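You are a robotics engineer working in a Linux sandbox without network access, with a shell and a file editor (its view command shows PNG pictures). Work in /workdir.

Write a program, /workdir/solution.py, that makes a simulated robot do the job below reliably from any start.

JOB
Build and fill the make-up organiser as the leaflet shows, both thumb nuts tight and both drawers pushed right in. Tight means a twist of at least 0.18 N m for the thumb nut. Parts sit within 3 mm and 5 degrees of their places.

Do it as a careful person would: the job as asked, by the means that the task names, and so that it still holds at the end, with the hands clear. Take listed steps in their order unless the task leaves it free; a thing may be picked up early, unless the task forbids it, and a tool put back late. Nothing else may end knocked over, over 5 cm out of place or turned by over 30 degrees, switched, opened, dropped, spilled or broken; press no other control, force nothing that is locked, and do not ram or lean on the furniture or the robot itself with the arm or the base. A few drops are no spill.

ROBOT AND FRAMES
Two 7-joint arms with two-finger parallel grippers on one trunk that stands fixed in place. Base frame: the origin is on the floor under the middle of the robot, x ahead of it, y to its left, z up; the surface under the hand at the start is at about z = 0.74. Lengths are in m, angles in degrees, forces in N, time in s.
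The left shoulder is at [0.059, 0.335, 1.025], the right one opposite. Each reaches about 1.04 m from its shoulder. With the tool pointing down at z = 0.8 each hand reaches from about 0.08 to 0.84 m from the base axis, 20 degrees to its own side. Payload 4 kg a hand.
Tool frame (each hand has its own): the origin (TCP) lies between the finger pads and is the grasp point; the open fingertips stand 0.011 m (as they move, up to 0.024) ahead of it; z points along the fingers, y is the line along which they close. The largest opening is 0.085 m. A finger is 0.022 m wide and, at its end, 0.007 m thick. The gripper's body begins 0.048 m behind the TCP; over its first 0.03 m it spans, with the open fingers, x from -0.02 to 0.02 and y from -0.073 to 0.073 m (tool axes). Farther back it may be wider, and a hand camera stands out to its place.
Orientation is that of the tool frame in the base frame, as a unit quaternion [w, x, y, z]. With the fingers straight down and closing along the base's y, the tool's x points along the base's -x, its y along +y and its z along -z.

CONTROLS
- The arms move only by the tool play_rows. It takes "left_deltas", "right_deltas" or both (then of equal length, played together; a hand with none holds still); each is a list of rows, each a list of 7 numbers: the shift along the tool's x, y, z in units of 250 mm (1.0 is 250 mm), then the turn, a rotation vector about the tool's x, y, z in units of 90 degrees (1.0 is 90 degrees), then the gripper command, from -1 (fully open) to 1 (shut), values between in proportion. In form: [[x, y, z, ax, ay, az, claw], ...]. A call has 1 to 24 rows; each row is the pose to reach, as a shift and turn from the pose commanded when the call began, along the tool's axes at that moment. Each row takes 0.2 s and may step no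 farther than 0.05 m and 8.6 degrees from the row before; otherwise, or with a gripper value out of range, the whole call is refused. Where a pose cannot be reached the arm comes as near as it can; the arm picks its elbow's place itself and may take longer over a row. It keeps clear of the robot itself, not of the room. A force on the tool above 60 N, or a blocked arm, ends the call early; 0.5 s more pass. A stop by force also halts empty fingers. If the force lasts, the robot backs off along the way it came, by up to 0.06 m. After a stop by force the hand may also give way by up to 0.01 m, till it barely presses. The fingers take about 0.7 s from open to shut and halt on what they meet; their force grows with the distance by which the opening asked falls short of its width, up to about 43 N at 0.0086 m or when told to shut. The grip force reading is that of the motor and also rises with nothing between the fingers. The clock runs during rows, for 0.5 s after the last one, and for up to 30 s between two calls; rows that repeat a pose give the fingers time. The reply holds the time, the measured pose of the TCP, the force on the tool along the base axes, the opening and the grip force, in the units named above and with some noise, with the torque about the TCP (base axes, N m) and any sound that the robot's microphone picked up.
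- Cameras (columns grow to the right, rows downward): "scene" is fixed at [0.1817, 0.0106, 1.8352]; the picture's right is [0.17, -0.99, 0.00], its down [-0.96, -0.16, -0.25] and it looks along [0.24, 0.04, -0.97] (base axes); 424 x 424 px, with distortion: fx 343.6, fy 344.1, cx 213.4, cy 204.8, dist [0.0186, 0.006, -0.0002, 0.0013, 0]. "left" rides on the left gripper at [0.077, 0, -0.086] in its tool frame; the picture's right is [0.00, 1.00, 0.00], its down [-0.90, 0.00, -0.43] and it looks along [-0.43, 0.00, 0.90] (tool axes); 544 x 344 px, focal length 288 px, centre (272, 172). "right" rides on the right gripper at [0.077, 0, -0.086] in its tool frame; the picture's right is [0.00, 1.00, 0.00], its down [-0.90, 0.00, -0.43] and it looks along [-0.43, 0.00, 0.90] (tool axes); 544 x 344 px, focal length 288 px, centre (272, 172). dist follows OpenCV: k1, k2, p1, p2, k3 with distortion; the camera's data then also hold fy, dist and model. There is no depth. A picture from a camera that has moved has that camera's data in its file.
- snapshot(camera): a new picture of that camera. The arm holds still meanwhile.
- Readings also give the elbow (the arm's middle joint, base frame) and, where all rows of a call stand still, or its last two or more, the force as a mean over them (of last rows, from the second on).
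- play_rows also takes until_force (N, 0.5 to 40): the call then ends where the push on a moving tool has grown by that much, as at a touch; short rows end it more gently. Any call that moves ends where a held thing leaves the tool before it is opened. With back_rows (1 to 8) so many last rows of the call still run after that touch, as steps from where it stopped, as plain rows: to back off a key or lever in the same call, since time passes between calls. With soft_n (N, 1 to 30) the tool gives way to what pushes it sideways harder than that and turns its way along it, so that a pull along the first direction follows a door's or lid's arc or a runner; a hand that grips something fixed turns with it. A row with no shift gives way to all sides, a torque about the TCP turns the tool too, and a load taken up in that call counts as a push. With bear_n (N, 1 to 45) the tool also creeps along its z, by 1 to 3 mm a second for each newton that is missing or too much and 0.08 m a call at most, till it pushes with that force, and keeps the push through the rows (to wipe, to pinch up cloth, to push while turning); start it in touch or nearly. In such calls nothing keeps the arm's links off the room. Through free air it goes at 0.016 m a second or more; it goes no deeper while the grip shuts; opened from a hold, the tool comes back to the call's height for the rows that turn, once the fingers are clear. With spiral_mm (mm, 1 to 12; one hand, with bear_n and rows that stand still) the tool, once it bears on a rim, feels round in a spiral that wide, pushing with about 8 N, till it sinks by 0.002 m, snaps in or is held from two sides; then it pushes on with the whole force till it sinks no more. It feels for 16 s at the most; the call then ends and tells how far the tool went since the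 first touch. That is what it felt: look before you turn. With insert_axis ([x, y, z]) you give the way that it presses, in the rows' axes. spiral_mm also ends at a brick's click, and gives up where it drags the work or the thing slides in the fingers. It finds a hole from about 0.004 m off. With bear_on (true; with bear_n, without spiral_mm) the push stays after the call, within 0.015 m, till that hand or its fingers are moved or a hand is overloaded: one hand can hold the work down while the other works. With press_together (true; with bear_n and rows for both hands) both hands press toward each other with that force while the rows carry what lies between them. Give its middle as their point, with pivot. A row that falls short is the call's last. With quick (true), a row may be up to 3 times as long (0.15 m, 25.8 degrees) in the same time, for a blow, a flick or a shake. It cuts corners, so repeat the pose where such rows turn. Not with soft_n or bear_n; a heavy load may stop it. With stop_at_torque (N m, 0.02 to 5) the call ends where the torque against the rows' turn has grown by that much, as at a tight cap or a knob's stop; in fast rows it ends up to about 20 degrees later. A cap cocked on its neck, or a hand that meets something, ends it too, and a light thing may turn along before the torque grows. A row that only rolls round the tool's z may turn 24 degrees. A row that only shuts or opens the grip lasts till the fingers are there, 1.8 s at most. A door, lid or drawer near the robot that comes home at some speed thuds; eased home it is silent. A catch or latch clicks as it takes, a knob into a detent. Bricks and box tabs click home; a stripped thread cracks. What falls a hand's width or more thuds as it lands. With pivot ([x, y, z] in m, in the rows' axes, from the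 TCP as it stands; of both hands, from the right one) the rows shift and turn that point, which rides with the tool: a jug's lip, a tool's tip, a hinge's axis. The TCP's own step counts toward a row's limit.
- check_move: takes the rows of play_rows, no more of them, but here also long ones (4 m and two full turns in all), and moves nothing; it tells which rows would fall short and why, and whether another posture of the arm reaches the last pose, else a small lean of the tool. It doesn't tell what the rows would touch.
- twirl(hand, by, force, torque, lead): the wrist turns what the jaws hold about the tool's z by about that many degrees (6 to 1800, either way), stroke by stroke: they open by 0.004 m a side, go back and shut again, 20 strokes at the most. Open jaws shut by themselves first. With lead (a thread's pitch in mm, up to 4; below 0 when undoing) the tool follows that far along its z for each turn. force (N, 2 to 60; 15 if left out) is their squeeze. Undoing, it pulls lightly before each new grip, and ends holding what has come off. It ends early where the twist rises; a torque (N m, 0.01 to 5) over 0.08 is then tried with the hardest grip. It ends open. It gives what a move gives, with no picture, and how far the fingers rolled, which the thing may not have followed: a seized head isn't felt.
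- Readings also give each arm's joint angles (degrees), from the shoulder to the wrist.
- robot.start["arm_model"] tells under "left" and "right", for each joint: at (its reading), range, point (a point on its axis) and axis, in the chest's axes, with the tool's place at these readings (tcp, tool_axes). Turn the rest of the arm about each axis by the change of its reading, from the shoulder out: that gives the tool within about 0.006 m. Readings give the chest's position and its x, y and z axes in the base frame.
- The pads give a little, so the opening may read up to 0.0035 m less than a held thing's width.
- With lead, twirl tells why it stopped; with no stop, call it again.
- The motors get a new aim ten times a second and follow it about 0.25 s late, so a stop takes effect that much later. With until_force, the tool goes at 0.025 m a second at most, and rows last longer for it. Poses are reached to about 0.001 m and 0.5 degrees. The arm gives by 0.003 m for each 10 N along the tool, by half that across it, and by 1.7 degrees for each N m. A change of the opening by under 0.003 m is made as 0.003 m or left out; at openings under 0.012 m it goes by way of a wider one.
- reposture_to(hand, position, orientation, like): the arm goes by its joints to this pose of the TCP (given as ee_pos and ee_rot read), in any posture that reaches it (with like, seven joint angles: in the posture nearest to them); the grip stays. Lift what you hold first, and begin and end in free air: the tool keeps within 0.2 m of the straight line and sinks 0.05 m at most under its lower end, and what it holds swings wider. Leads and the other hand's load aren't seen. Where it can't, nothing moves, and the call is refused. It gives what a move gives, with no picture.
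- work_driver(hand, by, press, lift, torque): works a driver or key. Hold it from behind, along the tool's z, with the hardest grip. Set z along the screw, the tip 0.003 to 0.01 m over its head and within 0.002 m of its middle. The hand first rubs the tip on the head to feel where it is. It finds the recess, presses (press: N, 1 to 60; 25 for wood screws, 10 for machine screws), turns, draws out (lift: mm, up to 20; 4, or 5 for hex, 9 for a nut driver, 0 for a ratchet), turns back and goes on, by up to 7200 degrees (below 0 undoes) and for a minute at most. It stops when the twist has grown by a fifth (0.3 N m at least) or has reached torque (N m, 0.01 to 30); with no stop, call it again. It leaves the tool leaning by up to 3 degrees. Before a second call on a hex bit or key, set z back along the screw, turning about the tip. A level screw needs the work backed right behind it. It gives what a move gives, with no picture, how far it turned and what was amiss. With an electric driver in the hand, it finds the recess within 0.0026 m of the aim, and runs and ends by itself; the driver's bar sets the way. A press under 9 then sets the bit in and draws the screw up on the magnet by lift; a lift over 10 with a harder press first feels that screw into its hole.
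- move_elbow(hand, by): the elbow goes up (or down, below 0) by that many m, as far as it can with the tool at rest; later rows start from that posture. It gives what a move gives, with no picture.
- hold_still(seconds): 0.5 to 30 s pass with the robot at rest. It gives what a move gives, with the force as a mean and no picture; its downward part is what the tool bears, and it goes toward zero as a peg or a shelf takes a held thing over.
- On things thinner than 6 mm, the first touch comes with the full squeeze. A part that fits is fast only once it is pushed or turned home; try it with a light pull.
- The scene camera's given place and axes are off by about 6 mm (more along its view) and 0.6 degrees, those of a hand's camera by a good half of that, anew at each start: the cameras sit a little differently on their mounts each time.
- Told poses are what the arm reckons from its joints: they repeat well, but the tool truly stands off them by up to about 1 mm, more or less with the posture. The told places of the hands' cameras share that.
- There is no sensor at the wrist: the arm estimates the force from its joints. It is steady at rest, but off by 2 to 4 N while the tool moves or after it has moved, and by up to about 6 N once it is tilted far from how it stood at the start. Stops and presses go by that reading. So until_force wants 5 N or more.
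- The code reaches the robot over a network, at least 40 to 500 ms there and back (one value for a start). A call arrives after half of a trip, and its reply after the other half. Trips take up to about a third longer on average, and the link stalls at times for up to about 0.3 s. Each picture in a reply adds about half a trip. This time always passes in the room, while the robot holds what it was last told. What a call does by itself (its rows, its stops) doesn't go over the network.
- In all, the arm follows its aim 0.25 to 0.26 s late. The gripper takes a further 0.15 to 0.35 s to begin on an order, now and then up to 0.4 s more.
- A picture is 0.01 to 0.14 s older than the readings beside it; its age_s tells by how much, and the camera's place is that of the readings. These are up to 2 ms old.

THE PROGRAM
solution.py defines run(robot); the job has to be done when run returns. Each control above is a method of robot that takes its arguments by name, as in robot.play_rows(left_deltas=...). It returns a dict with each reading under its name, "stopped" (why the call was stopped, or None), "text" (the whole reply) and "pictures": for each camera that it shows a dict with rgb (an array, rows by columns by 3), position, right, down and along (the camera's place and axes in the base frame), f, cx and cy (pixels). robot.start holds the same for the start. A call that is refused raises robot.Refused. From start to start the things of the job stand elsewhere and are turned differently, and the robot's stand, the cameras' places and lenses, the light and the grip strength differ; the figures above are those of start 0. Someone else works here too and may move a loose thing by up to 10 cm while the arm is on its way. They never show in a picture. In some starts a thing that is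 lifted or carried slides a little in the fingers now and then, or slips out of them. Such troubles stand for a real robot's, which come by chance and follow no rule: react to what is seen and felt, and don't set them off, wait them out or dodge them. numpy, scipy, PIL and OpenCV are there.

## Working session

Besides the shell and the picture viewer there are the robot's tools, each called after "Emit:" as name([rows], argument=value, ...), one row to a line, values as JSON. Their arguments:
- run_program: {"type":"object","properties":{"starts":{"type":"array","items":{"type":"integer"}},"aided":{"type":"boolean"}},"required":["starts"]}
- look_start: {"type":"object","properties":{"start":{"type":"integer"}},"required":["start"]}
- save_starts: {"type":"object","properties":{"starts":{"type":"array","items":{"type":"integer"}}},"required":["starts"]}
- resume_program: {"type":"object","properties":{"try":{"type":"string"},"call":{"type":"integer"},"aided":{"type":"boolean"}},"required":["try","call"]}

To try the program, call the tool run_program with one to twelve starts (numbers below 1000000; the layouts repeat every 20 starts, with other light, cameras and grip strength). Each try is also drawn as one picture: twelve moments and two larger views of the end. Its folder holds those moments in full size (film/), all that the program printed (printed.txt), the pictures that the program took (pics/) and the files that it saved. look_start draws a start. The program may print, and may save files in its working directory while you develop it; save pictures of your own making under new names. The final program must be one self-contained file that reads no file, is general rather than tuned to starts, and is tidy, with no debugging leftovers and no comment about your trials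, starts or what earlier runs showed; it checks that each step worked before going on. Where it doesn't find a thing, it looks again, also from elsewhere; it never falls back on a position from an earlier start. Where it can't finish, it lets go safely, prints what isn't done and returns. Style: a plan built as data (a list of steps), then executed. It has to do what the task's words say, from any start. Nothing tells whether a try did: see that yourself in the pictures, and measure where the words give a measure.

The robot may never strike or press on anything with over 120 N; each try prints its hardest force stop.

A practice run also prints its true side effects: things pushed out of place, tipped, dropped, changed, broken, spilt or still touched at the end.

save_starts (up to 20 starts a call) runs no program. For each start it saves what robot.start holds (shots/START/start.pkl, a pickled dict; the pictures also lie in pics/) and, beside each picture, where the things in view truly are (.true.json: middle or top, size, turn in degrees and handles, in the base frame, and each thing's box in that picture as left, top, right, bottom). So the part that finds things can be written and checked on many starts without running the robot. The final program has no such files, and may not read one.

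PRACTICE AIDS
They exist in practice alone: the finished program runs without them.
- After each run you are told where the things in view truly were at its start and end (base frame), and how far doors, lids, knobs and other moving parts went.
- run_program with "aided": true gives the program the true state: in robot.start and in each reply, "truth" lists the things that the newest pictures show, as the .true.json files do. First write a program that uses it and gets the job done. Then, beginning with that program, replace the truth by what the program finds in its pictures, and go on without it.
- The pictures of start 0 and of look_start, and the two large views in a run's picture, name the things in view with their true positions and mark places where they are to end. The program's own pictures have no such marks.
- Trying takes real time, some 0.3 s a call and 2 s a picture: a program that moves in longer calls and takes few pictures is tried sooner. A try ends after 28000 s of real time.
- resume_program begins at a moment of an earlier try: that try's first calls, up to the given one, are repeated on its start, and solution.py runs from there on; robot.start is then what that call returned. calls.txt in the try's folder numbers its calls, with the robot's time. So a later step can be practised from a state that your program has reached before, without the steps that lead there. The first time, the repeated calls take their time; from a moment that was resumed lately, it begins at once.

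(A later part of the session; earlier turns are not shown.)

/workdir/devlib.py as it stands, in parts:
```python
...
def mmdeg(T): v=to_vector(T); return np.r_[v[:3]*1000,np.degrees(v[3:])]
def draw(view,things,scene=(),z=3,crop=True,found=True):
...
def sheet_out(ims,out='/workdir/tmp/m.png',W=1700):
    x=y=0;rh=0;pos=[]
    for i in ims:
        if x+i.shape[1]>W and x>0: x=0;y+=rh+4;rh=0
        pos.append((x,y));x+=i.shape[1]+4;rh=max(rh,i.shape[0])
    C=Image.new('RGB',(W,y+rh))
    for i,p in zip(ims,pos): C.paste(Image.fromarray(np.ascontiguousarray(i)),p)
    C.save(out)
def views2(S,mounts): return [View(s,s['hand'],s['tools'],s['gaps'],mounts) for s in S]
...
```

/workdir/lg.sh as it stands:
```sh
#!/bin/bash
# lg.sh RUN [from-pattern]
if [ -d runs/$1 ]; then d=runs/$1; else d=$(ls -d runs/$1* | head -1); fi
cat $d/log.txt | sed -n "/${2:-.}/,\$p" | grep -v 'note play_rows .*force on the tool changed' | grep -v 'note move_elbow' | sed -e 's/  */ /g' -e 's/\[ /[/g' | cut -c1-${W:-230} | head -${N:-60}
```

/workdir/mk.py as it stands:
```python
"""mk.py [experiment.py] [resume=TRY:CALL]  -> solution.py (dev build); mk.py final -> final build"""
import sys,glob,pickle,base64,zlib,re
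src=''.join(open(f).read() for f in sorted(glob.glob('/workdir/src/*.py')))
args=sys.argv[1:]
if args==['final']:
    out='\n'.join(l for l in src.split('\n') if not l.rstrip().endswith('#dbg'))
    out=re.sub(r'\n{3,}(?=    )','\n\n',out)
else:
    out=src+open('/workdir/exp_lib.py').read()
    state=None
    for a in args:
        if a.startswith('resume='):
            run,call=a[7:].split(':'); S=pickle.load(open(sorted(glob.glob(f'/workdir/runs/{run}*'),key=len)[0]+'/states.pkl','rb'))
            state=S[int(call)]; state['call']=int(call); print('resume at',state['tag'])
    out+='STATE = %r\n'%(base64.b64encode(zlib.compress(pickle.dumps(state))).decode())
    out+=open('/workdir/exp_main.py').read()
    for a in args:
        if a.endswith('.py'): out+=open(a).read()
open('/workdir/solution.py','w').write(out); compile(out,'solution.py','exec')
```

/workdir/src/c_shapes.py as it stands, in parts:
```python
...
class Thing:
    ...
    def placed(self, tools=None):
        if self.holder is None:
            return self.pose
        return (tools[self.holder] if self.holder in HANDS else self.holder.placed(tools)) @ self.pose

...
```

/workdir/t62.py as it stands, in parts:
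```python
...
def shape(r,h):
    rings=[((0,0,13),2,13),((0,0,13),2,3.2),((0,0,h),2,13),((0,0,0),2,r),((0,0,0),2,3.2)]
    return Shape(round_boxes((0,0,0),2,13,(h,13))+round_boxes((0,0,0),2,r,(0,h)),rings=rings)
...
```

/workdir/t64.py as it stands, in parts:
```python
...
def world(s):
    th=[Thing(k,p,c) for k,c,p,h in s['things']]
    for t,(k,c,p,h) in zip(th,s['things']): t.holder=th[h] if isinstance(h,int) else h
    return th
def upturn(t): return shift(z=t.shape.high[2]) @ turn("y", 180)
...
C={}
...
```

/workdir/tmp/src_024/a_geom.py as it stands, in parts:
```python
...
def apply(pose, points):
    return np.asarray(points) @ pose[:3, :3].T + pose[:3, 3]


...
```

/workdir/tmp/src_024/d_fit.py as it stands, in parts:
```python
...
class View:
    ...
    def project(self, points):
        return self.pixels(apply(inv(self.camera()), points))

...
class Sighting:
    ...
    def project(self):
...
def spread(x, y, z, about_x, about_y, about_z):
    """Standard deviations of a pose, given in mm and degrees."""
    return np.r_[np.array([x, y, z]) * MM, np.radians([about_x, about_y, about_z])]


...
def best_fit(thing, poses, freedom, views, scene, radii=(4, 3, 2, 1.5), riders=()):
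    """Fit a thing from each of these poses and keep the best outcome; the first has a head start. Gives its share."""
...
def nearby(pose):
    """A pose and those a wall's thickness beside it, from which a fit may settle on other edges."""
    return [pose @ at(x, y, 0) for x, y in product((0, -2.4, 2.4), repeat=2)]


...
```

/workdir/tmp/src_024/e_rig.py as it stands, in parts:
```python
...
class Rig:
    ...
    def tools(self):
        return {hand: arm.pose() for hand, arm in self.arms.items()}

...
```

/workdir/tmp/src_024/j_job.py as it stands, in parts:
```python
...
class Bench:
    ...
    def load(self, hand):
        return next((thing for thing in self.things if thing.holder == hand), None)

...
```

```bash
cd /workdir && cat src/d_fit.py; cat t64.py; cat x7.py mkdrop.py; ls runs | tail -5
```

```text
# ---------------------------------------------------------------- fitting parts to pictures

class View:
    """A hand camera's picture, with the poses and openings of both hands when it was taken."""

    def __init__(self, picture, hand, tools, gaps, mounts):
        self.hand, self.tools, self.gaps, self.mounts = hand, tools, gaps, mounts
        self.rgb = np.asarray(picture["rgb"], np.float32)
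        self.smooth = cv2.GaussianBlur(self.rgb, (0, 0), 0.7)
        self.focal = picture["f"]
        self.centre = np.array([picture["cx"], picture["cy"]]) - 0.5
        self.size = np.array(self.rgb.shape[1::-1])
        self.error = np.eye(4)
        self.grippers = {name: gripper_shape(round(gaps[name] / MM), name != hand) for name in HANDS}

    def camera(self, thing=None):
        """The camera's pose; the arm's own error doesn't count for what this hand holds."""
        riding = thing is not None and thing.holder == self.hand
        return self.tools[self.hand] @ (np.eye(4) if riding else self.error) @ self.mounts[self.hand]

    def pixels(self, local):
        return self.focal * local[..., :2] / np.maximum(local[..., 2:], 1e-4) + self.centre

    def project(self, points):
        return self.pixels(apply(inv(self.camera()), points))

    def inside(self, pixels, margin=3):
        return ((pixels >= margin) & (pixels < self.size - 1 - margin)).all(-1)

    def blockers(self, things, seen):
        """What may stand between the camera and the thing `seen`: shapes, their poses and how much to grow them."""
        return ([(thing.shape, thing.placed(self.tools), -0.0002 if thing is seen else 0.0004) for thing in things]
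                + [(self.grippers[name], self.tools[name], 0.0008 if name == self.hand else 0.004) for name in HANDS])


def hidden(points, eye, blockers):
    """Which of the points lie behind one of the blockers, as seen from one eye or from an eye for each."""
    behind = np.zeros(len(points), bool)
    for shape, pose, grow in blockers:
        back = inv(pose)
        start = apply(back, points)
        ray = apply(back, eye) - start
        ray[np.abs(ray) < 1e-9] = 1e-9
        near = ~behind & crosses(start, ray, shape.bounds, grow)
        if near.any():
            behind[near] = crosses(start[near], ray[near], shape.boxes, grow)
    return behind


def crosses(start, ray, boxes, grow):
    """Whether each ray meets any of the boxes between its start and nine tenths of its length."""
    first = (boxes[None, :, :, 0] - grow - start[:, None]) / ray[:, None]
    second = (boxes[None, :, :, 1] + grow - start[:, None]) / ray[:, None]
    enter, leave = np.minimum(first, second).max(2), np.maximum(first, second).min(2)
    return ((leave > np.maximum(enter, 0.008)) & (enter < 0.9)).any(1)


def sample(image, pixels):
    shape = pixels.shape[:-1]
    flatted = pixels.reshape(-1, 2).astype(np.float32)
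    padded = np.vstack([flatted, np.zeros((-len(flatted) % 256 + 256, 2), np.float32)]).reshape(-1, 256, 2)
    values = cv2.remap(image, padded, None, cv2.INTER_LINEAR, borderMode=cv2.BORDER_REPLICATE)
    return values.reshape(-1, *image.shape[2:])[:len(flatted)].reshape(*shape, *image.shape[2:])


class Sighting:
    """The edge points of one thing that one view should show, and where the picture has them.

    Its grain is how many pixels an edge may be off: more than one where the camera is very near.
    """

    def __init__(self, thing, view, scene):
        self.thing, self.view = thing, view
        pose, camera = thing.placed(view.tools), view.camera(thing)
        self.points, self.tangents, self.groups = thing.shape.edges(apply(inv(pose), camera[:3, 3]))
        self.project()
        self.keep(view.inside(self.pixels, 4) & (self.local[:, 2] > 0.03) & (self.stretch > 0.25))
        scene = [thing] + [other for other in scene if other is not thing]
        self.keep(~hidden(apply(pose, self.points), camera[:3, 3], view.blockers(scene, thing)))
        self.keep(~self.crowded())
        self.grain = max(1.0, 0.15 / np.median(np.r_[self.local[:, 2], 1.0]))

    def keep(self, mask):
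        self.points, self.tangents, self.groups = self.points[mask], self.tangents[mask], self.groups[mask]
        self.project()

    def project(self):
        view = self.view
        self.relative = inv(view.camera(self.thing)) @ self.thing.placed(view.tools)
        self.local = apply(self.relative, self.points)
        self.pixels = view.pixels(self.local)
        along = view.pixels(self.local + 1e-4 * self.tangents @ self.relative[:3, :3].T) - self.pixels
        self.stretch = np.linalg.norm(along, axis=1) * self.local[:, 2] / view.focal / 1e-4
        self.along = unit(along)
        self.normals = self.along[:, ::-1] * (1, -1)

    def spacing(self, other):
        """How many pixels each point of another sighting lies across from each of these, where they run side by side."""
        step = other.pixels[None] - self.pixels[:, None]
        beside = np.abs(np.einsum("ijk,ik->ij", step, self.along)) < (7 if other is self else 10)
        parallel = np.abs(self.along @ other.along.T) > 0.95
        return np.where(beside & parallel, np.abs(np.einsum("ijk,ik->ij", step, self.normals)), np.inf)

    def crowded(self):
        """Points with another edge so close beside them that the two blur into one; an outline outshines a crease."""
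        across, outline = self.spacing(self), self.groups >= OUTLINE
        return ((across > 0.35) & (across < 2.6) & (self.groups[:, None] != self.groups) & (outline[:, None] <= outline)).any(1)

    def search(self, radius):
        """Look along each point's normal for the likeliest edge within `radius` pixels."""
        offsets = np.arange(-radius - 1, radius + 1.01, 0.5)
        grid = (self.pixels[:, None, None] + offsets[None, :, None, None] * self.normals[:, None, None]
                + np.array([-1.0, 0, 1.0])[None, None, :, None] * self.along[:, None, None])
        profile = sample(self.view.smooth, grid).mean(2)
        contrast = (np.linalg.norm(profile[:, 2:] - profile[:, :-2], axis=2)
                    / np.sqrt(np.linalg.norm(profile[:, 1:-1], axis=2) + 40))
        middle, before, after = contrast[:, 1:-1], contrast[:, :-2], contrast[:, 2:]
        peaks = (middle >= before) & (middle > after) & (middle > 0.3)
        merit = peaks * np.sqrt(middle) * np.exp(-0.5 * (offsets[2:-2] / (0.7 * radius)) ** 2)
        best = (np.arange(len(merit)), merit.argmax(1))
        bend = np.minimum(before[best] + after[best] - 2 * middle[best], -1e-6)
        found = offsets[2:-2][best[1]] + 0.25 * (before[best] - after[best]) / bend
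        self.strength = np.where(peaks[best], np.minimum(middle[best] / 1.2, 1.0), 0.0)
        self.found = self.pixels + np.where(peaks[best], found, 0)[:, None] * self.normals

    def misses(self):
        self.project()
        return ((self.found - self.pixels) * self.normals).sum(1)

    def swelling(self):
        """How each point's picture moves along its normal if the part is a little larger than its model."""
        return ((self.pixels - self.pixels.mean(0)) * self.normals).sum(1) * 0.0004 / self.thing.shape.radius

    def slopes(self, origin):
        """How each point's picture moves along its normal with a twist in the frame `origin` (camera axes)."""
        depth = self.local[:, 2]
        gradient = self.view.focal / depth[:, None] * np.c_[self.normals, -(self.normals * self.local[:, :2]).sum(1) / depth]
        gradient, points = gradient @ origin[:3, :3], apply(inv(origin), self.local)
        return np.hstack([gradient, np.cross(points, gradient)])


def spread(x, y, z, about_x, about_y, about_z):
    """Standard deviations of a pose, given in mm and degrees."""
    return np.r_[np.array([x, y, z]) * MM, np.radians([about_x, about_y, about_z])]


STANDING = spread(20, 20, 0.03, 0.01, 0.01, 20)
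SLID = spread(3, 3, 0.3, 0.05, 0.05, 2)
JOLTED = spread(1.5, 1.5, 3, 1.5, 1.5, 1.5)
TUMBLED = spread(5, 5, 5, 5, 5, 5)
ARM_ERROR = spread(0.3, 0.3, 0.3, 0.04, 0.04, 0.04)
MOUNT_ERROR = spread(3, 3, 3, 0.4, 0.4, 0.4)


def fit(freedom, views, scene, radii=(5, 3, 2, 1.5), calibrate=False, priors=None, riders=()):
    """Move things (thing: standard deviations) till their edges lie on those in the views.

    The edges of `riders` count for the things that hold them. The last view is taken as true, the
    others may be off by the arm's error. With `calibrate` the cameras' mounts move too. A held
    thing's edges don't count where those of another could be taken for them. Gives for each thing
    the share of its edge points that were found.
    """
    things = list(freedom)
    watched = things + [rider for rider in riders if rider not in freedom]
    hands = sorted({view.hand for view in views}) if calibrate else []
    mounts = views[0].mounts
    for view in views:
        view.error = np.eye(4)
    loose = views if calibrate else views[:-1]
    blocks = things + loose + hands
    pivots = {thing: thing.pivot() for thing in things}
    origins = {thing: (priors or {}).get(thing, thing.pose) for thing in things}
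    arm_errors = [ARM_ERROR * (1 if calibrate or view.hand == views[-1].hand else 4) for view in loose]
    stiffness = np.concatenate([freedom[thing] for thing in things] + arm_errors + [MOUNT_ERROR] * len(hands)) ** -2.0
    for radius in radii:
        sightings = [Sighting(thing, view, scene) for thing in watched for view in views]
        for held, other in product(sightings, sightings):
            if held.view is other.view and held.thing.holder in HANDS and other.thing is not held.thing:
                held.keep(~(held.spacing(other) < radius + 1).any(1))
        sightings = [sighting for sighting in sightings if len(sighting.points)]
        for sighting in sightings:
            sighting.search(max(radius, round(3 * sighting.grain) / 2))
        for scale in radius * np.array([1.0, 0.6, 0.4, 0.3]):
            errors = [inv(pivots[thing]) @ thing.pose @ inv(origins[thing]) @ pivots[thing] for thing in things]
            errors += [view.error for view in loose] + [inv(CAMERA_MOUNT) @ mounts[hand] for hand in hands]
            normal = np.diag(stiffness)
            pull = -stiffness * np.concatenate([to_vector(error) for error in errors])
            for sighting in sightings:
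                thing, view, misses = sighting.thing, sighting.view, sighting.misses()
                columns = {}
                for mover in (thing, thing.holder):
                    if mover in freedom:
                        pivot = mover.placed(view.tools) @ inv(mover.pose) @ pivots[mover]
                        columns[blocks.index(mover)] = sighting.slopes(inv(view.camera(thing)) @ pivot)
                if view in loose and thing.holder != view.hand:
                    columns[blocks.index(view)] = -sighting.slopes(inv(mounts[view.hand]))
                if calibrate:
                    columns[blocks.index(view.hand)] = -sighting.slopes(np.eye(4))
                weights = sighting.strength / (1 + (misses / max(scale, 0.45 * sighting.grain)) ** 2) ** 2
                weights /= 0.3 ** 2 + 0.12 ** 2 * np.bincount(sighting.groups, weights)[sighting.groups]
                slopes = np.hstack(list(columns.values()))
                index = np.concatenate([np.arange(6 * block, 6 * block + 6) for block in columns])
                swelling = sighting.swelling()
                weighted = slopes.T * weights
                weighted -= np.outer(weighted @ swelling, weights * swelling) / (weights @ swelling ** 2 + 1)
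                normal[np.ix_(index, index)] += weighted @ slopes
                pull[index] += weighted @ misses
            for block, step in zip(blocks, np.linalg.solve(normal, pull).reshape(-1, 6)):
                if isinstance(block, Thing):
                    block.pose = pivots[block] @ from_vector(step) @ inv(pivots[block]) @ block.pose
                elif isinstance(block, View):
                    block.error = block.error @ from_vector(step)
                else:
                    mounts[block] = mounts[block] @ from_vector(step)
    shares = {}
    for thing in things:
        own = [s for s in sightings if s.thing is thing or s.thing.holder is thing and s.thing not in freedom]
        hits = np.concatenate([(np.abs(s.misses()) < s.grain) & (s.strength > 0) for s in own] + [np.zeros(0)])
        shares[thing] = hits.sum() / max(len(hits), 15)
    return shares


def best_fit(thing, poses, freedom, views, scene, radii=(4, 3, 2, 1.5), riders=()):
    """Fit a thing from each of these poses and keep the best outcome; the first has a head start. Gives its share."""
    outcomes = []
    for thing.pose in poses:
        share = fit({thing: freedom}, views, scene, radii, riders=riders)[thing]
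        outcomes.append((share + 0.06 * (not outcomes), share, thing.pose))
    _, share, thing.pose = max(outcomes, key=lambda outcome: outcome[0])
    return share


def nearby(pose):
    """A pose and those a wall's thickness beside it, from which a fit may settle on other edges."""
    return [pose @ at(x, y, 0) for x, y in product((0, -2.4, 2.4), repeat=2)]


def edge_share(thing, pose, views, scene, radius):
    """How well the views have edges within `radius` pixels of those of a thing at this pose."""
    thing.pose, hits = pose, [np.zeros(0)]
    for view in views:
        sighting = Sighting(thing, view, scene)
        if len(sighting.points):
            sighting.search(radius)
            hits.append(sighting.strength * np.exp(-(sighting.misses() / radius) ** 2))
    return np.concatenate(hits).sum() / max(sum(map(len, hits)), 15)


def in_sight(thing, views, scene):
    """Whether the views should show enough of a thing to judge its pose."""
    return sum(len(Sighting(thing, view, scene).points) for view in views) >= 24


def seems_gone(thing, view, scene):
    """Whether a view should show a thing plainly but has few of its edges."""
    sighting = Sighting(thing, view, scene)
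    if len(sighting.points) < 0.3 * len(thing.shape.points) or sighting.local[:, 2].mean() > 0.55:
        return False
    sighting.search(2.5)
    return (sighting.strength > 0).mean() < 0.25
from devlib import *
def world(s):
    th=[Thing(k,p,c) for k,c,p,h in s['things']]
    for t,(k,c,p,h) in zip(th,s['things']): t.holder=th[h] if isinstance(h,int) else h
    return th
def upturn(t): return shift(z=t.shape.high[2]) @ turn("y", 180)
def tally(t,V,th):
    h=[]
    for v in V:
        s=Sighting(t,v,th)
        if len(s.points): s.search(max(1.5,round(3*s.grain)/2)); h+=list((np.abs(s.misses())<s.grain)&(s.strength>0))
    return int(np.sum(h)),len(h)-int(np.sum(h))
C={}
def test(run,call,kind,truth):
    S=C.get(run) or load(run); C[run]=S; i=min(range(len(S)),key=lambda i:abs(S[i]['call']-call)); s=S[i]; th=world(next((x for x in S[i:] if x['call']>s['call']),s) if 0 else s); V=views2([s],s['mounts']); v=V[0]
    t=min((t for t in th if t.kind==kind),key=lambda t:np.linalg.norm(t.placed(v.tools)[:3,3]-v.tools[v.hand][:3,3])); p=t.pose; out=[]
    fac=unit(v.camera()[:3,3]-apply(t.placed(v.tools),t.shape.middle))@t.placed(v.tools)[:3,2]
    for q in (p,p@upturn(t))[::truth]:
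        best_fit(t,nearby(q),spread(3,3,2,1.5,1.5,2),V,th); out.append(tally(t,V,th))
    d=(out[0][0]-out[0][1])-(out[1][0]-out[1][1])
    print(run[4:],call,kind,'d%.2f f%+.1f'%(np.linalg.norm(v.camera()[:3,3]-apply(t.placed(v.tools),t.shape.middle)),fac*truth),out,d,'' if d>0 else 'WRONG',flush=True)
if __name__=='__main__':
  for a in sys.argv[1:]:
    r,k,tr,*cs=a.split(':')
    for c in cs: test('024_start'+r if len(r)<3 else r,int(c),k,int(tr))
# practice harness: opens the jaws during a carry
_play = Arm.play
def play(self, poses, free=True, **options):
    job = DEV['job']; thing = job.load(self.hand); rnd = DEV.get('rnd')
    if rnd and thing and free and not options and len(poses) > 5 and self.claw == 1 and thing not in DEV['dropped']:
        DEV['dropped'].append(thing)
        if rnd.random() < CHANCE.get(thing.kind, 0):
            k = int(rnd.integers(2, max(len(poses) - 4, 3)))
            _play(self, poses[:k], False)
            self.claw = max(-1.0, 1 - 2 * (self.gap() + 0.014) / OPENING)
            _play(self, np.concatenate([poses[k:k + 4], poses[k:k + 4][-1:]]), False)
            log('!! DROP', thing.kind, md(self.pose() @ thing.pose)); self.jaws(0)
            raise Trouble('dropped on purpose')
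    return _play(self, poses, free, **options)
Arm.play = play
def script(job):
    DEV['rnd'] = np.random.default_rng(int(abs(job.rig.readings['left_joint angles'][0] * 10)) + SEED); DEV['dropped'] = []
    job.recover()
    if job.base is None: job.survey(STOCK)
    plan = list(PLAN)
    for _ in range(4):
        try:
            job.carry_out(plan); checkpoint(job, 'end'); break
        except Trouble as e:
            step = job.left_of(plan)[0]; log('!! FAILED', step.name, e); print(step.name, repr(e)); plan.remove(step); job.stand_down()
            if step.kind == 'deck': plan = [s for s in plan if s.kind != 'nut']
    job.stand_down()
import sys,os
open('tmp/xd.py','w').write(f'SEED={int(sys.argv[1])}\nCHANCE=dict({sys.argv[2]})\n'+open('x7.py').read()); os.system('python mk.py tmp/xd.py '+' '.join(sys.argv[3:]))
024_start5
024_start6
024_start7
024_start8
024_start9
```

```bash
cd /workdir && export OMP_NUM_THREADS=1; python mk.py >/dev/null; (timeout 550 python t64.py 0:nut:1:400:404:429:433 0:drawer:1:560:564 0:cup:1:658:662 3:nut:-1:387:391 4:nut:-1:400:404 8:nut:-1:370:374:637:641 6:nut:-1:369:373 2>&1 | tail -30); cat devlib.py | head -60
```

```text
start0 400 nut d0.18 f+0.9 [(46, 2), (36, 40)] 48 
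start0 404 nut d0.14 f+0.8 [(56, 0), (37, 41)] 60 
start0 429 nut d0.18 f+0.9 [(47, 1), (36, 40)] 50 
start0 433 nut d0.14 f+0.8 [(54, 1), (42, 37)] 48 
start0 560 drawer d0.17 f+0.9 [(172, 12), (102, 6)] 64 
start0 564 drawer d0.12 f+0.9 [(142, 35), (100, 10)] 17 
start0 658 cup d0.22 f+1.0 [(153, 1), (96, 8)] 64 
start0 662 cup d0.18 f+0.9 [(116, 11), (75, 8)] 38 
start3 387 nut d0.17 f-0.9 [(65, 12), (39, 9)] 23 
start3 391 nut d0.13 f-0.8 [(67, 14), (47, 14)] 20 
start4 400 nut d0.17 f-0.9 [(36, 15), (24, 6)] 3 
start4 404 nut d0.13 f-0.8 [(25, 26), (27, 12)] -16 WRONG
start8 370 nut d0.17 f-0.9 [(46, 6), (19, 9)] 30 
start8 374 nut d0.13 f-0.8 [(39, 6), (25, 5)] 13 
start8 637 nut d0.17 f-0.9 [(69, 7), (39, 9)] 32 
start8 641 nut d0.13 f-0.8 [(79, 4), (43, 17)] 49 
start6 369 nut d0.18 f-0.9 [(54, 22), (39, 9)] 2 
start6 373 nut d0.13 f-0.8 [(66, 14), (46, 15)] 21 
import glob,pickle,sys,time
from PIL import Image
for f in sorted(glob.glob('/workdir/src/*.py')): exec(compile(open(f).read(),f,'exec'),globals())
np.set_printoptions(precision=3,suppress=True,linewidth=180)
def quat_R(q): return Rotation.from_quat([q[1],q[2],q[3],q[0]]).as_matrix()
def load(run): return pickle.load(open(sorted(glob.glob(f'/workdir/runs/{run}*'),key=len)[0]+'/shots.pkl','rb'))
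def camT(p):
    return frame(p['position'],Rotation.from_matrix(np.array([p['right'],p['down'],p['along']]).T).as_matrix())
def toolT(r,h): return frame(r[h+'_ee_pos'],quat_R(r[h+'_ee_rot']))
def told_mounts(S):
    M={}
    for h in HANDS:
        v=[to_vector(inv(CAMERA_MOUNT)@inv(toolT(s['read'],h))@camT(s)) for s in S if s['hand']==h]
        if v: M[h]=CAMERA_MOUNT@from_vector(np.mean(v,0))
    return M
def mkviews(S,M,mounts):
    V=[]
    for s in S:
        h=s['hand']
        if h+'_ee_pos' in s['read']:
            tools={k:toolT(s['read'],k) for k in HANDS}; gaps={k:s['read'][k+'_finger_gap'] for k in HANDS}
        else:
            tools={k:shift(0,0,3) for k in HANDS}; gaps={k:0.085 for k in HANDS}
        tools[h]=camT(s)@inv(M[h]); V.append(View(s,h,tools,gaps,mounts))
    return V
def mmdeg(T): v=to_vector(T); return np.r_[v[:3]*1000,np.degrees(v[3:])]
def draw(view,things,scene=(),z=3,crop=True,found=True):
    im=cv2.resize(view.rgb.astype(np.uint8),None,fx=z,fy=z,interpolation=cv2.INTER_CUBIC); allp=[]
    for t in things:
        s=Sighting(t,view,list(scene)+[o for o in things if o not in scene])
        if not len(s.points): continue
        s.search(2); m=s.misses(); allp.append(s.pixels)
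        for p,a,e,st in zip(s.pixels,s.along,m,s.strength):
            c=(0,255,0) if st>0 and abs(e)<0.5 else (255,255,0) if st>0 and abs(e)<1 else (255,0,0)
            p0=((p-a*0.7+.5)*z-.5)*16;p1=((p+a*0.7+.5)*z-.5)*16
            cv2.line(im,tuple(int(x) for x in p0),tuple(int(x) for x in p1),c,1,cv2.LINE_AA,4)
    if crop and allp:
        P=np.vstack(allp); lo=np.maximum(P.min(0)-15,0).astype(int)*z; hi=(P.max(0)+15).astype(int)*z
        im=im[lo[1]:hi[1],lo[0]:hi[0]]
    return im[::-1,::-1]
def sheet_out(ims,out='/workdir/tmp/m.png',W=1700):
    x=y=0;rh=0;pos=[]
    for i in ims:
        if x+i.shape[1]>W and x>0: x=0;y+=rh+4;rh=0
        pos.append((x,y));x+=i.shape[1]+4;rh=max(rh,i.shape[0])
    C=Image.new('RGB',(W,y+rh))
    for i,p in zip(ims,pos): C.paste(Image.fromarray(np.ascontiguousarray(i)),p)
    C.save(out)
def views2(S,mounts): return [View(s,s['hand'],s['tools'],s['gaps'],mounts) for s in S]
def per_line(thing,views,scene=(),radius=2,only=None,minn=8):
    acc={}
    for v in views:
        s=Sighting(thing,v,list(scene))
        if not len(s.points): continue
        s.search(radius); m=s.misses(); J=s.slopes(s.relative)[:,:3]
        for g,j,e,st in zip(s.groups,J,m,s.strength):
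            if st>0.5: acc.setdefault(g,[]).append(np.r_[j*MM,e])
    out={}
    for g in sorted(acc):
        a=np.array(acc[g])
```

```bash
cd /workdir && export OMP_NUM_THREADS=1; cat > t65.py <<'E'
from t64 import *
ims=[]
for a in sys.argv[1:]:
    r,kind,tr,*cs=a.split(':')
    for c in cs:
        run='024_start'+r; S=C.get(run) or load(run); C[run]=S; i=min(range(len(S)),key=lambda i:abs(S[i]['call']-int(c))); s=S[i]; th=world(s); V=views2([s],s['mounts']); v=V[0]
        t=min((t for t in th if t.kind==kind),key=lambda t:np.linalg.norm(t.placed(v.tools)[:3,3]-v.tools[v.hand][:3,3])); p=t.pose
        q=(p,p@upturn(t))[::int(tr)][0]
        best_fit(t,nearby(q),spread(3,3,2,1.5,1.5,2),V,th); print(a,c,mmdeg(t.placed(v.tools)))
        c0=v.project(apply(t.placed(v.tools),t.shape.middle)); z=5; R=38
        for im in (cv2.resize(v.rgb.astype(np.uint8),None,fx=z,fy=z,interpolation=cv2.INTER_CUBIC),draw(v,[t],th,z=z,crop=False)[::-1,::-1]):
            x,y=(c0*z).astype(int); ims.append(im[max(y-R*z,0):y+R*z,max(x-R*z,0):x+R*z][::-1,::-1])
sheet_out(ims,W=1550)
E
python t65.py 4:nut:-1:400:404 6:nut:-1:369:373 8:nut:-1:374:641
```

```text
4:nut:-1:400:404 400 [ 476.98     6.543 1080.393   60.197 -104.544   92.102]
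4:nut:-1:400:404 404 [ 477.399    5.015 1083.21    53.966 -106.256   87.132]
6:nut:-1:369:373 369 [ 705.196 -250.43   753.122 -113.734  139.144    0.881]
6:nut:-1:369:373 373 [ 705.154 -250.787  753.592 -113.772  139.194    0.239]
8:nut:-1:374:641 374 [482.147   7.615 999.459  49.498  85.557 -94.295]
8:nut:-1:374:641 641 [ 509.879 -471.169  753.362 -117.458 -135.508   -0.51 ]
```

View /workdir/tmp/m.png

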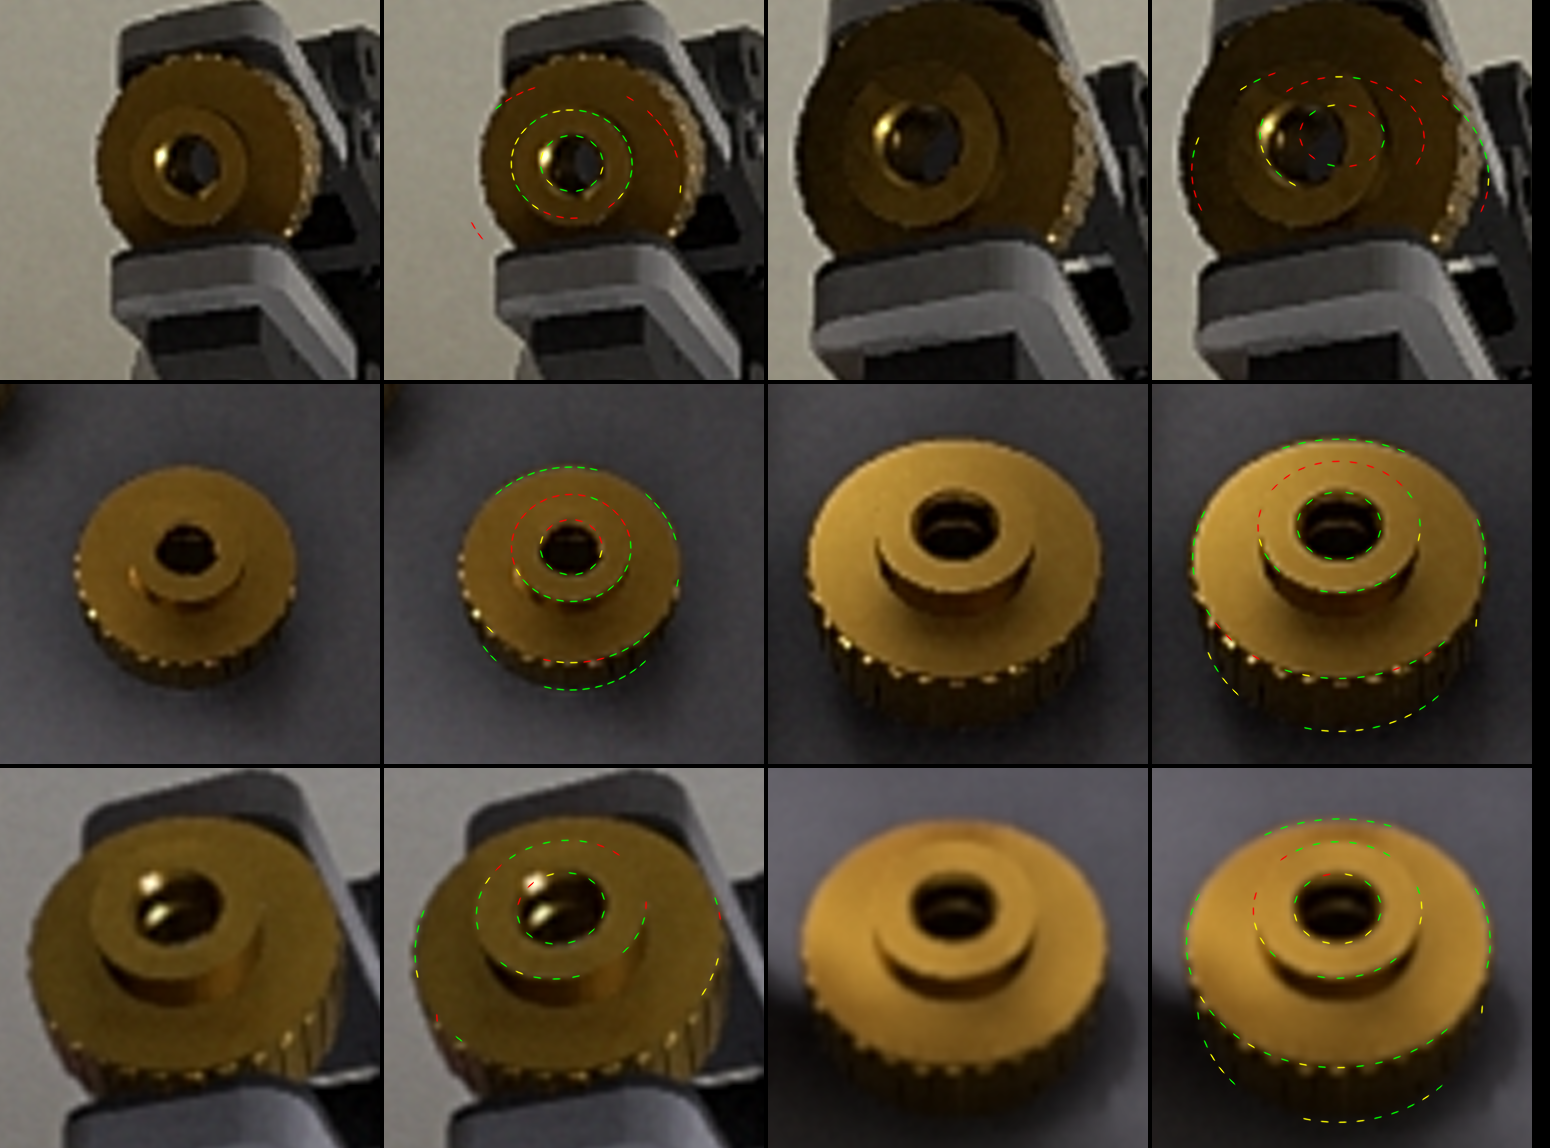

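```bash
cd /workdir && export OMP_NUM_THREADS=1; cat t61.py; timeout 550 python t61.py "024_start5:190:wall 4" "024_start10:194:wall 4" 024_start2:313:deck 024_start5:453:deck "024_start7:420:thumb nut 2" 2>&1 | tail -40; python mv2.py 024_start2:310:deck:2:40 024_start5:450:deck:2:40 024_start5:187:wall:2:40 024_start10:191:wall:2:40
```

```text
import sys; B=sys.argv[1:]; sys.argv=['x']
exec(open('dry.py').read().split("if __name__=='__main__':")[0])
for spec in B:
    run,call,name=spec.split(':'); job=from_state(run,call); P=job.planner; step=next(s for s in PLAN if s.name==name)
    t=[t for t in job.things if step.takes(t) and t.holder is None][-1]; g=grips_of(t.kind)
    berth = Berth(job.base.pose @ at(*step.seat), np.array(step.way) * MM @ job.base.pose[:3, :3].T)
    print(spec,'in base',md(inv(job.base.pose)@t.pose),{o.kind:round(1000*separation(t.shape,t.pose[None],o.shape,o.placed())[0]) for o in job.things if o is not t and separation(t.shape,t.pose[None],o.shape,o.placed())[0]<.03})
    print('   grips',len(g),'takes',[np.isfinite(P.rate_takings(h,t,g)).sum() for h in HANDS],'offers',[len(v) for v in P.offers(t,berth).values()],'blocked',P.is_blocked(t,berth))
    for o in job.things:
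        if o is not t and separation(t.shape,t.pose[None],o.shape,o.placed(),.15)[0]<.12:
            P.ignored=[o]; n=[np.isfinite(P.rate_takings(h,t,g)).sum() for h in HANDS]
            if sum(n): print('   without',o.kind,n)
    P.ignored=[o for o in job.things]; print('   alone',[np.isfinite(P.rate_takings(h,t,g)).sum() for h in HANDS])
024_start5:190:wall 4 in base [-155.   126.9   -3.8   24.5   88.7  -39.3] {'base': 0, 'wall': 15}
   grips 414 takes [np.int64(0), np.int64(0)] offers [24, 9] blocked False
   without base [np.int64(4), np.int64(0)]
   without wall [np.int64(8), np.int64(0)]
   alone [np.int64(22), np.int64(0)]
024_start10:194:wall 4 in base [-81.9  78.    0.9   1.3  86.8 -22.2] {'base': 0, 'leaflet': 2, 'wall': -1}
   grips 414 takes [np.int64(0), np.int64(0)] offers [34, 36] blocked False
   without leaflet [np.int64(3), np.int64(0)]
   alone [np.int64(30), np.int64(2)]
024_start2:313:deck in base [ -46.6 -166.8   -8.4    0.6   24.9  176.6] {'deck rest': -1}
   grips 504 takes [np.int64(0), np.int64(0)] offers [80, 80] blocked False
   alone [np.int64(0), np.int64(0)]
024_start5:453:deck in base [-41.4 -86.8  -6.1  15.8   0.1   0.2] {'base': -2, 'deck rest': -5, 'wall': -1}
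   grips 504 takes [np.int64(0), np.int64(0)] offers [80, 80] blocked False
   without base [np.int64(10), np.int64(10)]
   without deck rest [np.int64(8), np.int64(0)]
   alone [np.int64(46), np.int64(34)]
024_start7:420:thumb nut 2 in base [-273.5  -26.1  -15.3   -0.2   -0.   -88.8] {'panel rack': -1}
   grips 120 takes [np.int64(0), np.int64(0)] offers [24, 24] blocked False
   without panel rack [np.int64(8), np.int64(40)]
   alone [np.int64(9), np.int64(41)]
```

View /workdir/tmp/m.png

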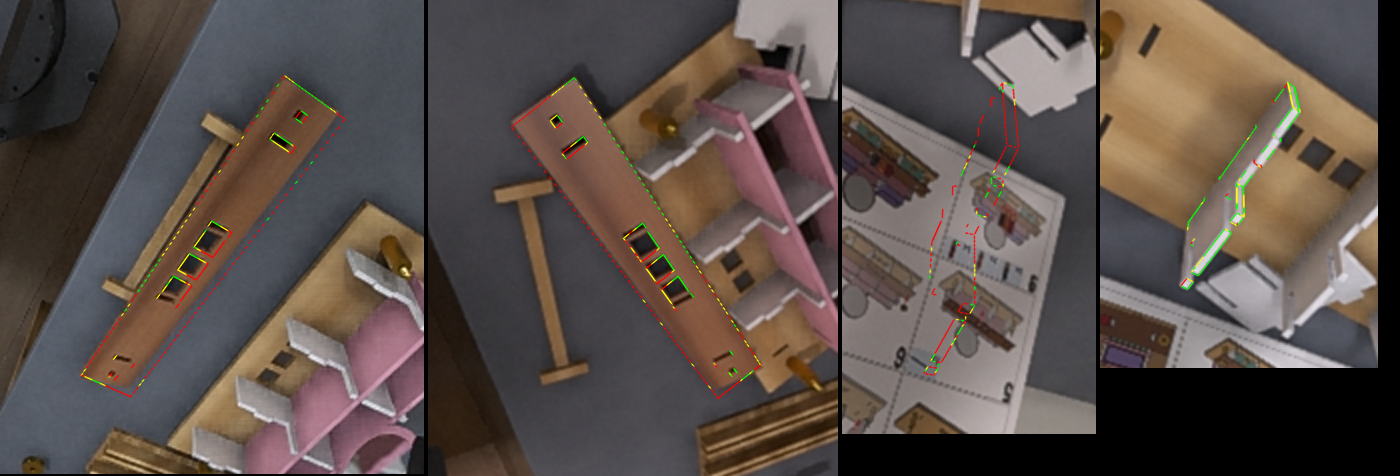

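```bash
cd /workdir && export OMP_NUM_THREADS=1; grep -n -i "left the tool\|DROP\|missing" runs/024_start3/calls.log | head -20; N=14 W=200 ./lg.sh 024_start3 "grasp.*cup"; cat exp_lib.py | head -70; cat t34.py
```

```text
404:562 1624.6 play_rows left {'left_deltas': 15} p[427.8, 331.4, 890.2] F[0.1, 1.0, -1.4] M[-0.04, 0.08, -0.11] g0.0/31.9 q[-4, 20, -4, 114, 2, 45, 18] stopped in row 4 (left hand): the held thing left the tool; the commanded pose is now the measured one ['stops so far: 4, the hardest at 66 N', 'stopped in row 4 (left hand): the held thing left the tool; the commanded pose is now the measured one']
517:725 1865.7 play_rows right {'right_deltas': 18} p[403.8, -459.0, 960.6] F[0.6, -0.6, -1.6] M[-0.01, 0.04, 0.27] g0.0/30.6 q[-26, 14, -6, 108, 2, 58, 131] stopped in row 4 (right hand): the held thing left the tool; the commanded pose is now the measured one ['stops so far: 4, the hardest at 66 N', 'stopped in row 4 (right hand): the held thing left the tool; the commanded pose is now the measured one']
689| grasp right cup err [0.34 0.48 -0.19 0.15 0.06 -0.54] gap 0.0364 36 [-2.77 0. 106.72 0. 170. 0. ]
690| note play_rows right None ['stops so far: 4, the hardest at 66 N']
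691| note hold_still None None ['stops so far: 4, the hardest at 66 N']
692| measure cup 1 0.86 held [0.62 -0.03 -0.9 0.05 0.02 -0.08] 0.0364
692| == checkpoint held cup 1 clock 1808.4 real 1399
693| note play_rows left None ['stops so far: 4, the hardest at 66 N']
694| note play_rows left None ['stops so far: 4, the hardest at 66 N']
695| note play_rows right None ['stops so far: 4, the hardest at 66 N']
696| note play_rows right None ['stops so far: 4, the hardest at 66 N']
697| note play_rows left None ['stops so far: 4, the hardest at 66 N']
698| note play_rows left None ['stops so far: 4, the hardest at 66 N']
699| note hold_still None None ['stops so far: 4, the hardest at 66 N']
701| base 0.91 [0.33 2.5 -0.01 0.1 -0.09 -0.24]
701| slide? 0.58 0.78 [0.99 0.68 2.7 0.39 -0.78 0.18]


import pickle, time, zlib, base64, traceback
np.set_printoptions(suppress=True, linewidth=200, precision=2)
DEV = dict(calls=0, shots=[], job=None, log=[], t0=time.time(), states={})
def log(*a):
    line = ' '.join(str(x) for x in a); DEV['log'].append(line)
    with open('log.txt', 'a') as f: f.write('%d| %s\n' % (DEV['calls'], line))
def md(T):
    v = to_vector(T); return np.round(np.r_[v[:3] * 1000, np.degrees(v[3:])], 2)
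def called(rig, control, arguments):
    DEV['calls'] += 1; r = rig.readings
    notes = [l for l in r['text'].split('\n') if l.strip() and not l.startswith(('left_', 'right_', 'chest', 'clock', 'left joints', 'right joints'))]
    h = arguments.get('hand') or ('left' if 'left_deltas' in arguments else 'right' if 'right_deltas' in arguments else None)
    with open('calls.log', 'a') as f:
        f.write('%d %.1f %s %s %s' % (DEV['calls'], r['clock'], control, h, {k: (len(v) if 'deltas' in k else v) for k, v in arguments.items() if k not in ('hand', 'position', 'orientation', 'like')}))
        if h: f.write(' p%s F%s M%s g%s/%s q%s' % (np.round(np.array(r[h + '_ee_pos']) * 1000, 1).tolist(), r[h + '_ft_force'], r[h + '_wrist_torque'], r[h + '_finger_gap'], r[h + '_finger_force'], [round(q) for q in r[h + '_joint angles']]))
        f.write(' %s %s\n' % (r['stopped'] or '', notes or ''))
    if notes and not all('touch' in n or 'commanded pose lies' in n for n in notes): log('   note', control, h, r['stopped'], notes)
def frozen(things):
    return [(t.kind, t.colour, t.pose.copy(), things.index(t.holder) if isinstance(t.holder, Thing) else t.holder) for t in things]
def pictured(views):
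    for v in views:
        DEV['calls'] += 1
        DEV['shots'].append(dict(rgb=v.rgb.astype(np.uint8), f=v.focal, cx=v.centre[0] + .5, cy=v.centre[1] + .5, hand=v.hand, tools=v.tools, gaps=v.gaps, call=DEV['calls'], mounts=dict(v.mounts), things=frozen(DEV['job'].things) if DEV['job'] else [], tag=''))
def checkpoint(job, tag):
    DEV['states'][DEV['calls']] = dict(tag=tag, things=frozen(job.things), mounts=dict(job.rig.mounts), arms={h: (a.offset, a.aim, a.claw) for h, a in job.rig.arms.items()}, model=DEV['model'], extra=job.memory())
    log('== checkpoint', tag, 'clock', job.rig.readings['clock'], 'real %.0f' % (time.time() - DEV['t0']))
def save():
    pickle.dump(DEV['shots'], open('shots.pkl', 'wb')); pickle.dump(DEV['states'], open('states.pkl', 'wb'))
"""t34.py RUN:CALL...  redo the refind whose views end at CALL"""
from devlib import *
import devlib; devlib.log=lambda *a: print(*a)
ims=[]
for a in sys.argv[1:]:
    run,call=a.split(':')[:2]; call=int(call); S=load(run); st=pickle.load(open(f'runs/{run}/states.pkl','rb'))
    i=max(i for i,s in enumerate(S) if s['call']<=call); n=int((a.split(':')+[3])[2]); S3=S[i-n+1:i+1]; th=world(S3[0]); V=views2(S3,S3[0]['mounts'])
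    kind=[l for l in open(f'runs/{run}/log.txt') if ' doubt ' in l and int(l.split('|')[0])<=call][-1].split()[-2:]
    c=[t for t in th if t.kind==kind[0] and t.colour==kind[1] and t.holder is None]; t=max(c,key=lambda t:t.pose[2,3]); last=t.pose; mid=apply(last,t.shape.middle); t0=time.time()
    ok=relocate(t,[],last,V,[o for o in th if o is not t],lambda p:np.linalg.norm(p[:,:2]-mid[:2],axis=1)<.3)
    print(a,kind,ok,md(t.pose),round(time.time()-t0),flush=True); ims+=[draw(v,[t],th,z=2) for v in V[:3]]
sheet_out(ims)
```

```bash
cd /workdir && python - <<'E'
import json,glob
for f in sorted(glob.glob('shots/*/pics/*scene*.true.json'))[:20]:
    d=json.load(open(f)); T=d if isinstance(d,list) else d.get('things',d)
    if '/0/' in f:
        for t in T: print({k:v for k,v in t.items() if k!='box'})
E
```

```text
{'name': 'organiser base', 'centre': [0.516, 0.152, 0.777], 'size': [0.34, 0.14, 0.073], 'yaw': -72.0, 'tilt': 0, 'foot_top_z': [0.74, 0.813]}
{'name': 'stepped wall panel', 'centre': [0.53, 0.519, 0.789], 'size': [0.005, 0.122, 0.082], 'yaw': -92.0, 'tilt': 0, 'foot_top_z': [0.748, 0.83]}
{'name': 'stepped wall panel', 'centre': [0.528, 0.477, 0.789], 'size': [0.005, 0.122, 0.082], 'yaw': -92.0, 'tilt': 0, 'foot_top_z': [0.748, 0.83]}
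{'name': 'stepped wall panel', 'centre': [0.526, 0.435, 0.789], 'size': [0.005, 0.122, 0.082], 'yaw': -92.0, 'tilt': 0, 'foot_top_z': [0.748, 0.83]}
{'name': 'stepped wall panel', 'centre': [0.525, 0.393, 0.789], 'size': [0.005, 0.122, 0.082], 'yaw': -92.0, 'tilt': 0, 'foot_top_z': [0.748, 0.83]}
{'name': 'slotted divider', 'centre': [0.401, -0.083, 0.785], 'size': [0.284, 0.005, 0.075], 'yaw': 174.0, 'tilt': 0, 'foot_top_z': [0.748, 0.823]}
{'name': 'mirror panel', 'centre': [0.397, -0.127, 0.837], 'size': [0.284, 0.005, 0.178], 'yaw': 174.0, 'tilt': 0, 'foot_top_z': [0.748, 0.926]}
{'name': 'deck board', 'centre': [0.322, 0.13, 0.753], 'size': [0.336, 0.057, 0.005], 'yaw': -89.0, 'tilt': 0, 'foot_top_z': [0.751, 0.756]}
{'name': 'small drawer', 'centre': [0.305, 0.366, 0.759], 'size': [0.079, 0.073, 0.038], 'yaw': -179.0, 'tilt': 0, 'foot_top_z': [0.74, 0.778]}
{'name': 'brush cup', 'centre': [0.581, -0.343, 0.789], 'size': [0.078, 0.036, 0.098], 'yaw': 154.0, 'tilt': 0, 'foot_top_z': [0.74, 0.838]}
{'name': 'small drawer', 'centre': [0.341, 0.492, 0.759], 'size': [0.079, 0.073, 0.038], 'yaw': -13.0, 'tilt': 0, 'foot_top_z': [0.74, 0.778]}
{'name': 'brush cup', 'centre': [0.682, -0.169, 0.789], 'size': [0.078, 0.036, 0.098], 'yaw': 88.0, 'tilt': 0, 'foot_top_z': [0.74, 0.838]}
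{'name': 'lipstick', 'centre': [0.442, -0.344, 0.781], 'size': [0.018, 0.018, 0.082], 'yaw': -57.0, 'tilt': 0, 'foot_top_z': [0.74, 0.822]}
{'name': 'lipstick', 'centre': [0.415, -0.219, 0.781], 'size': [0.018, 0.018, 0.082], 'yaw': -77.0, 'tilt': 0, 'foot_top_z': [0.74, 0.822]}
{'name': 'lipstick', 'centre': [0.485, -0.287, 0.781], 'size': [0.018, 0.018, 0.082], 'yaw': -112.0, 'tilt': 0, 'foot_top_z': [0.74, 0.822]}
{'name': 'thumb nut', 'centre': [0.292, -0.223, 0.746], 'size': [0.026, 0.025, 0.013], 'yaw': -7.0, 'tilt': 0, 'foot_top_z': [0.74, 0.753]}
```

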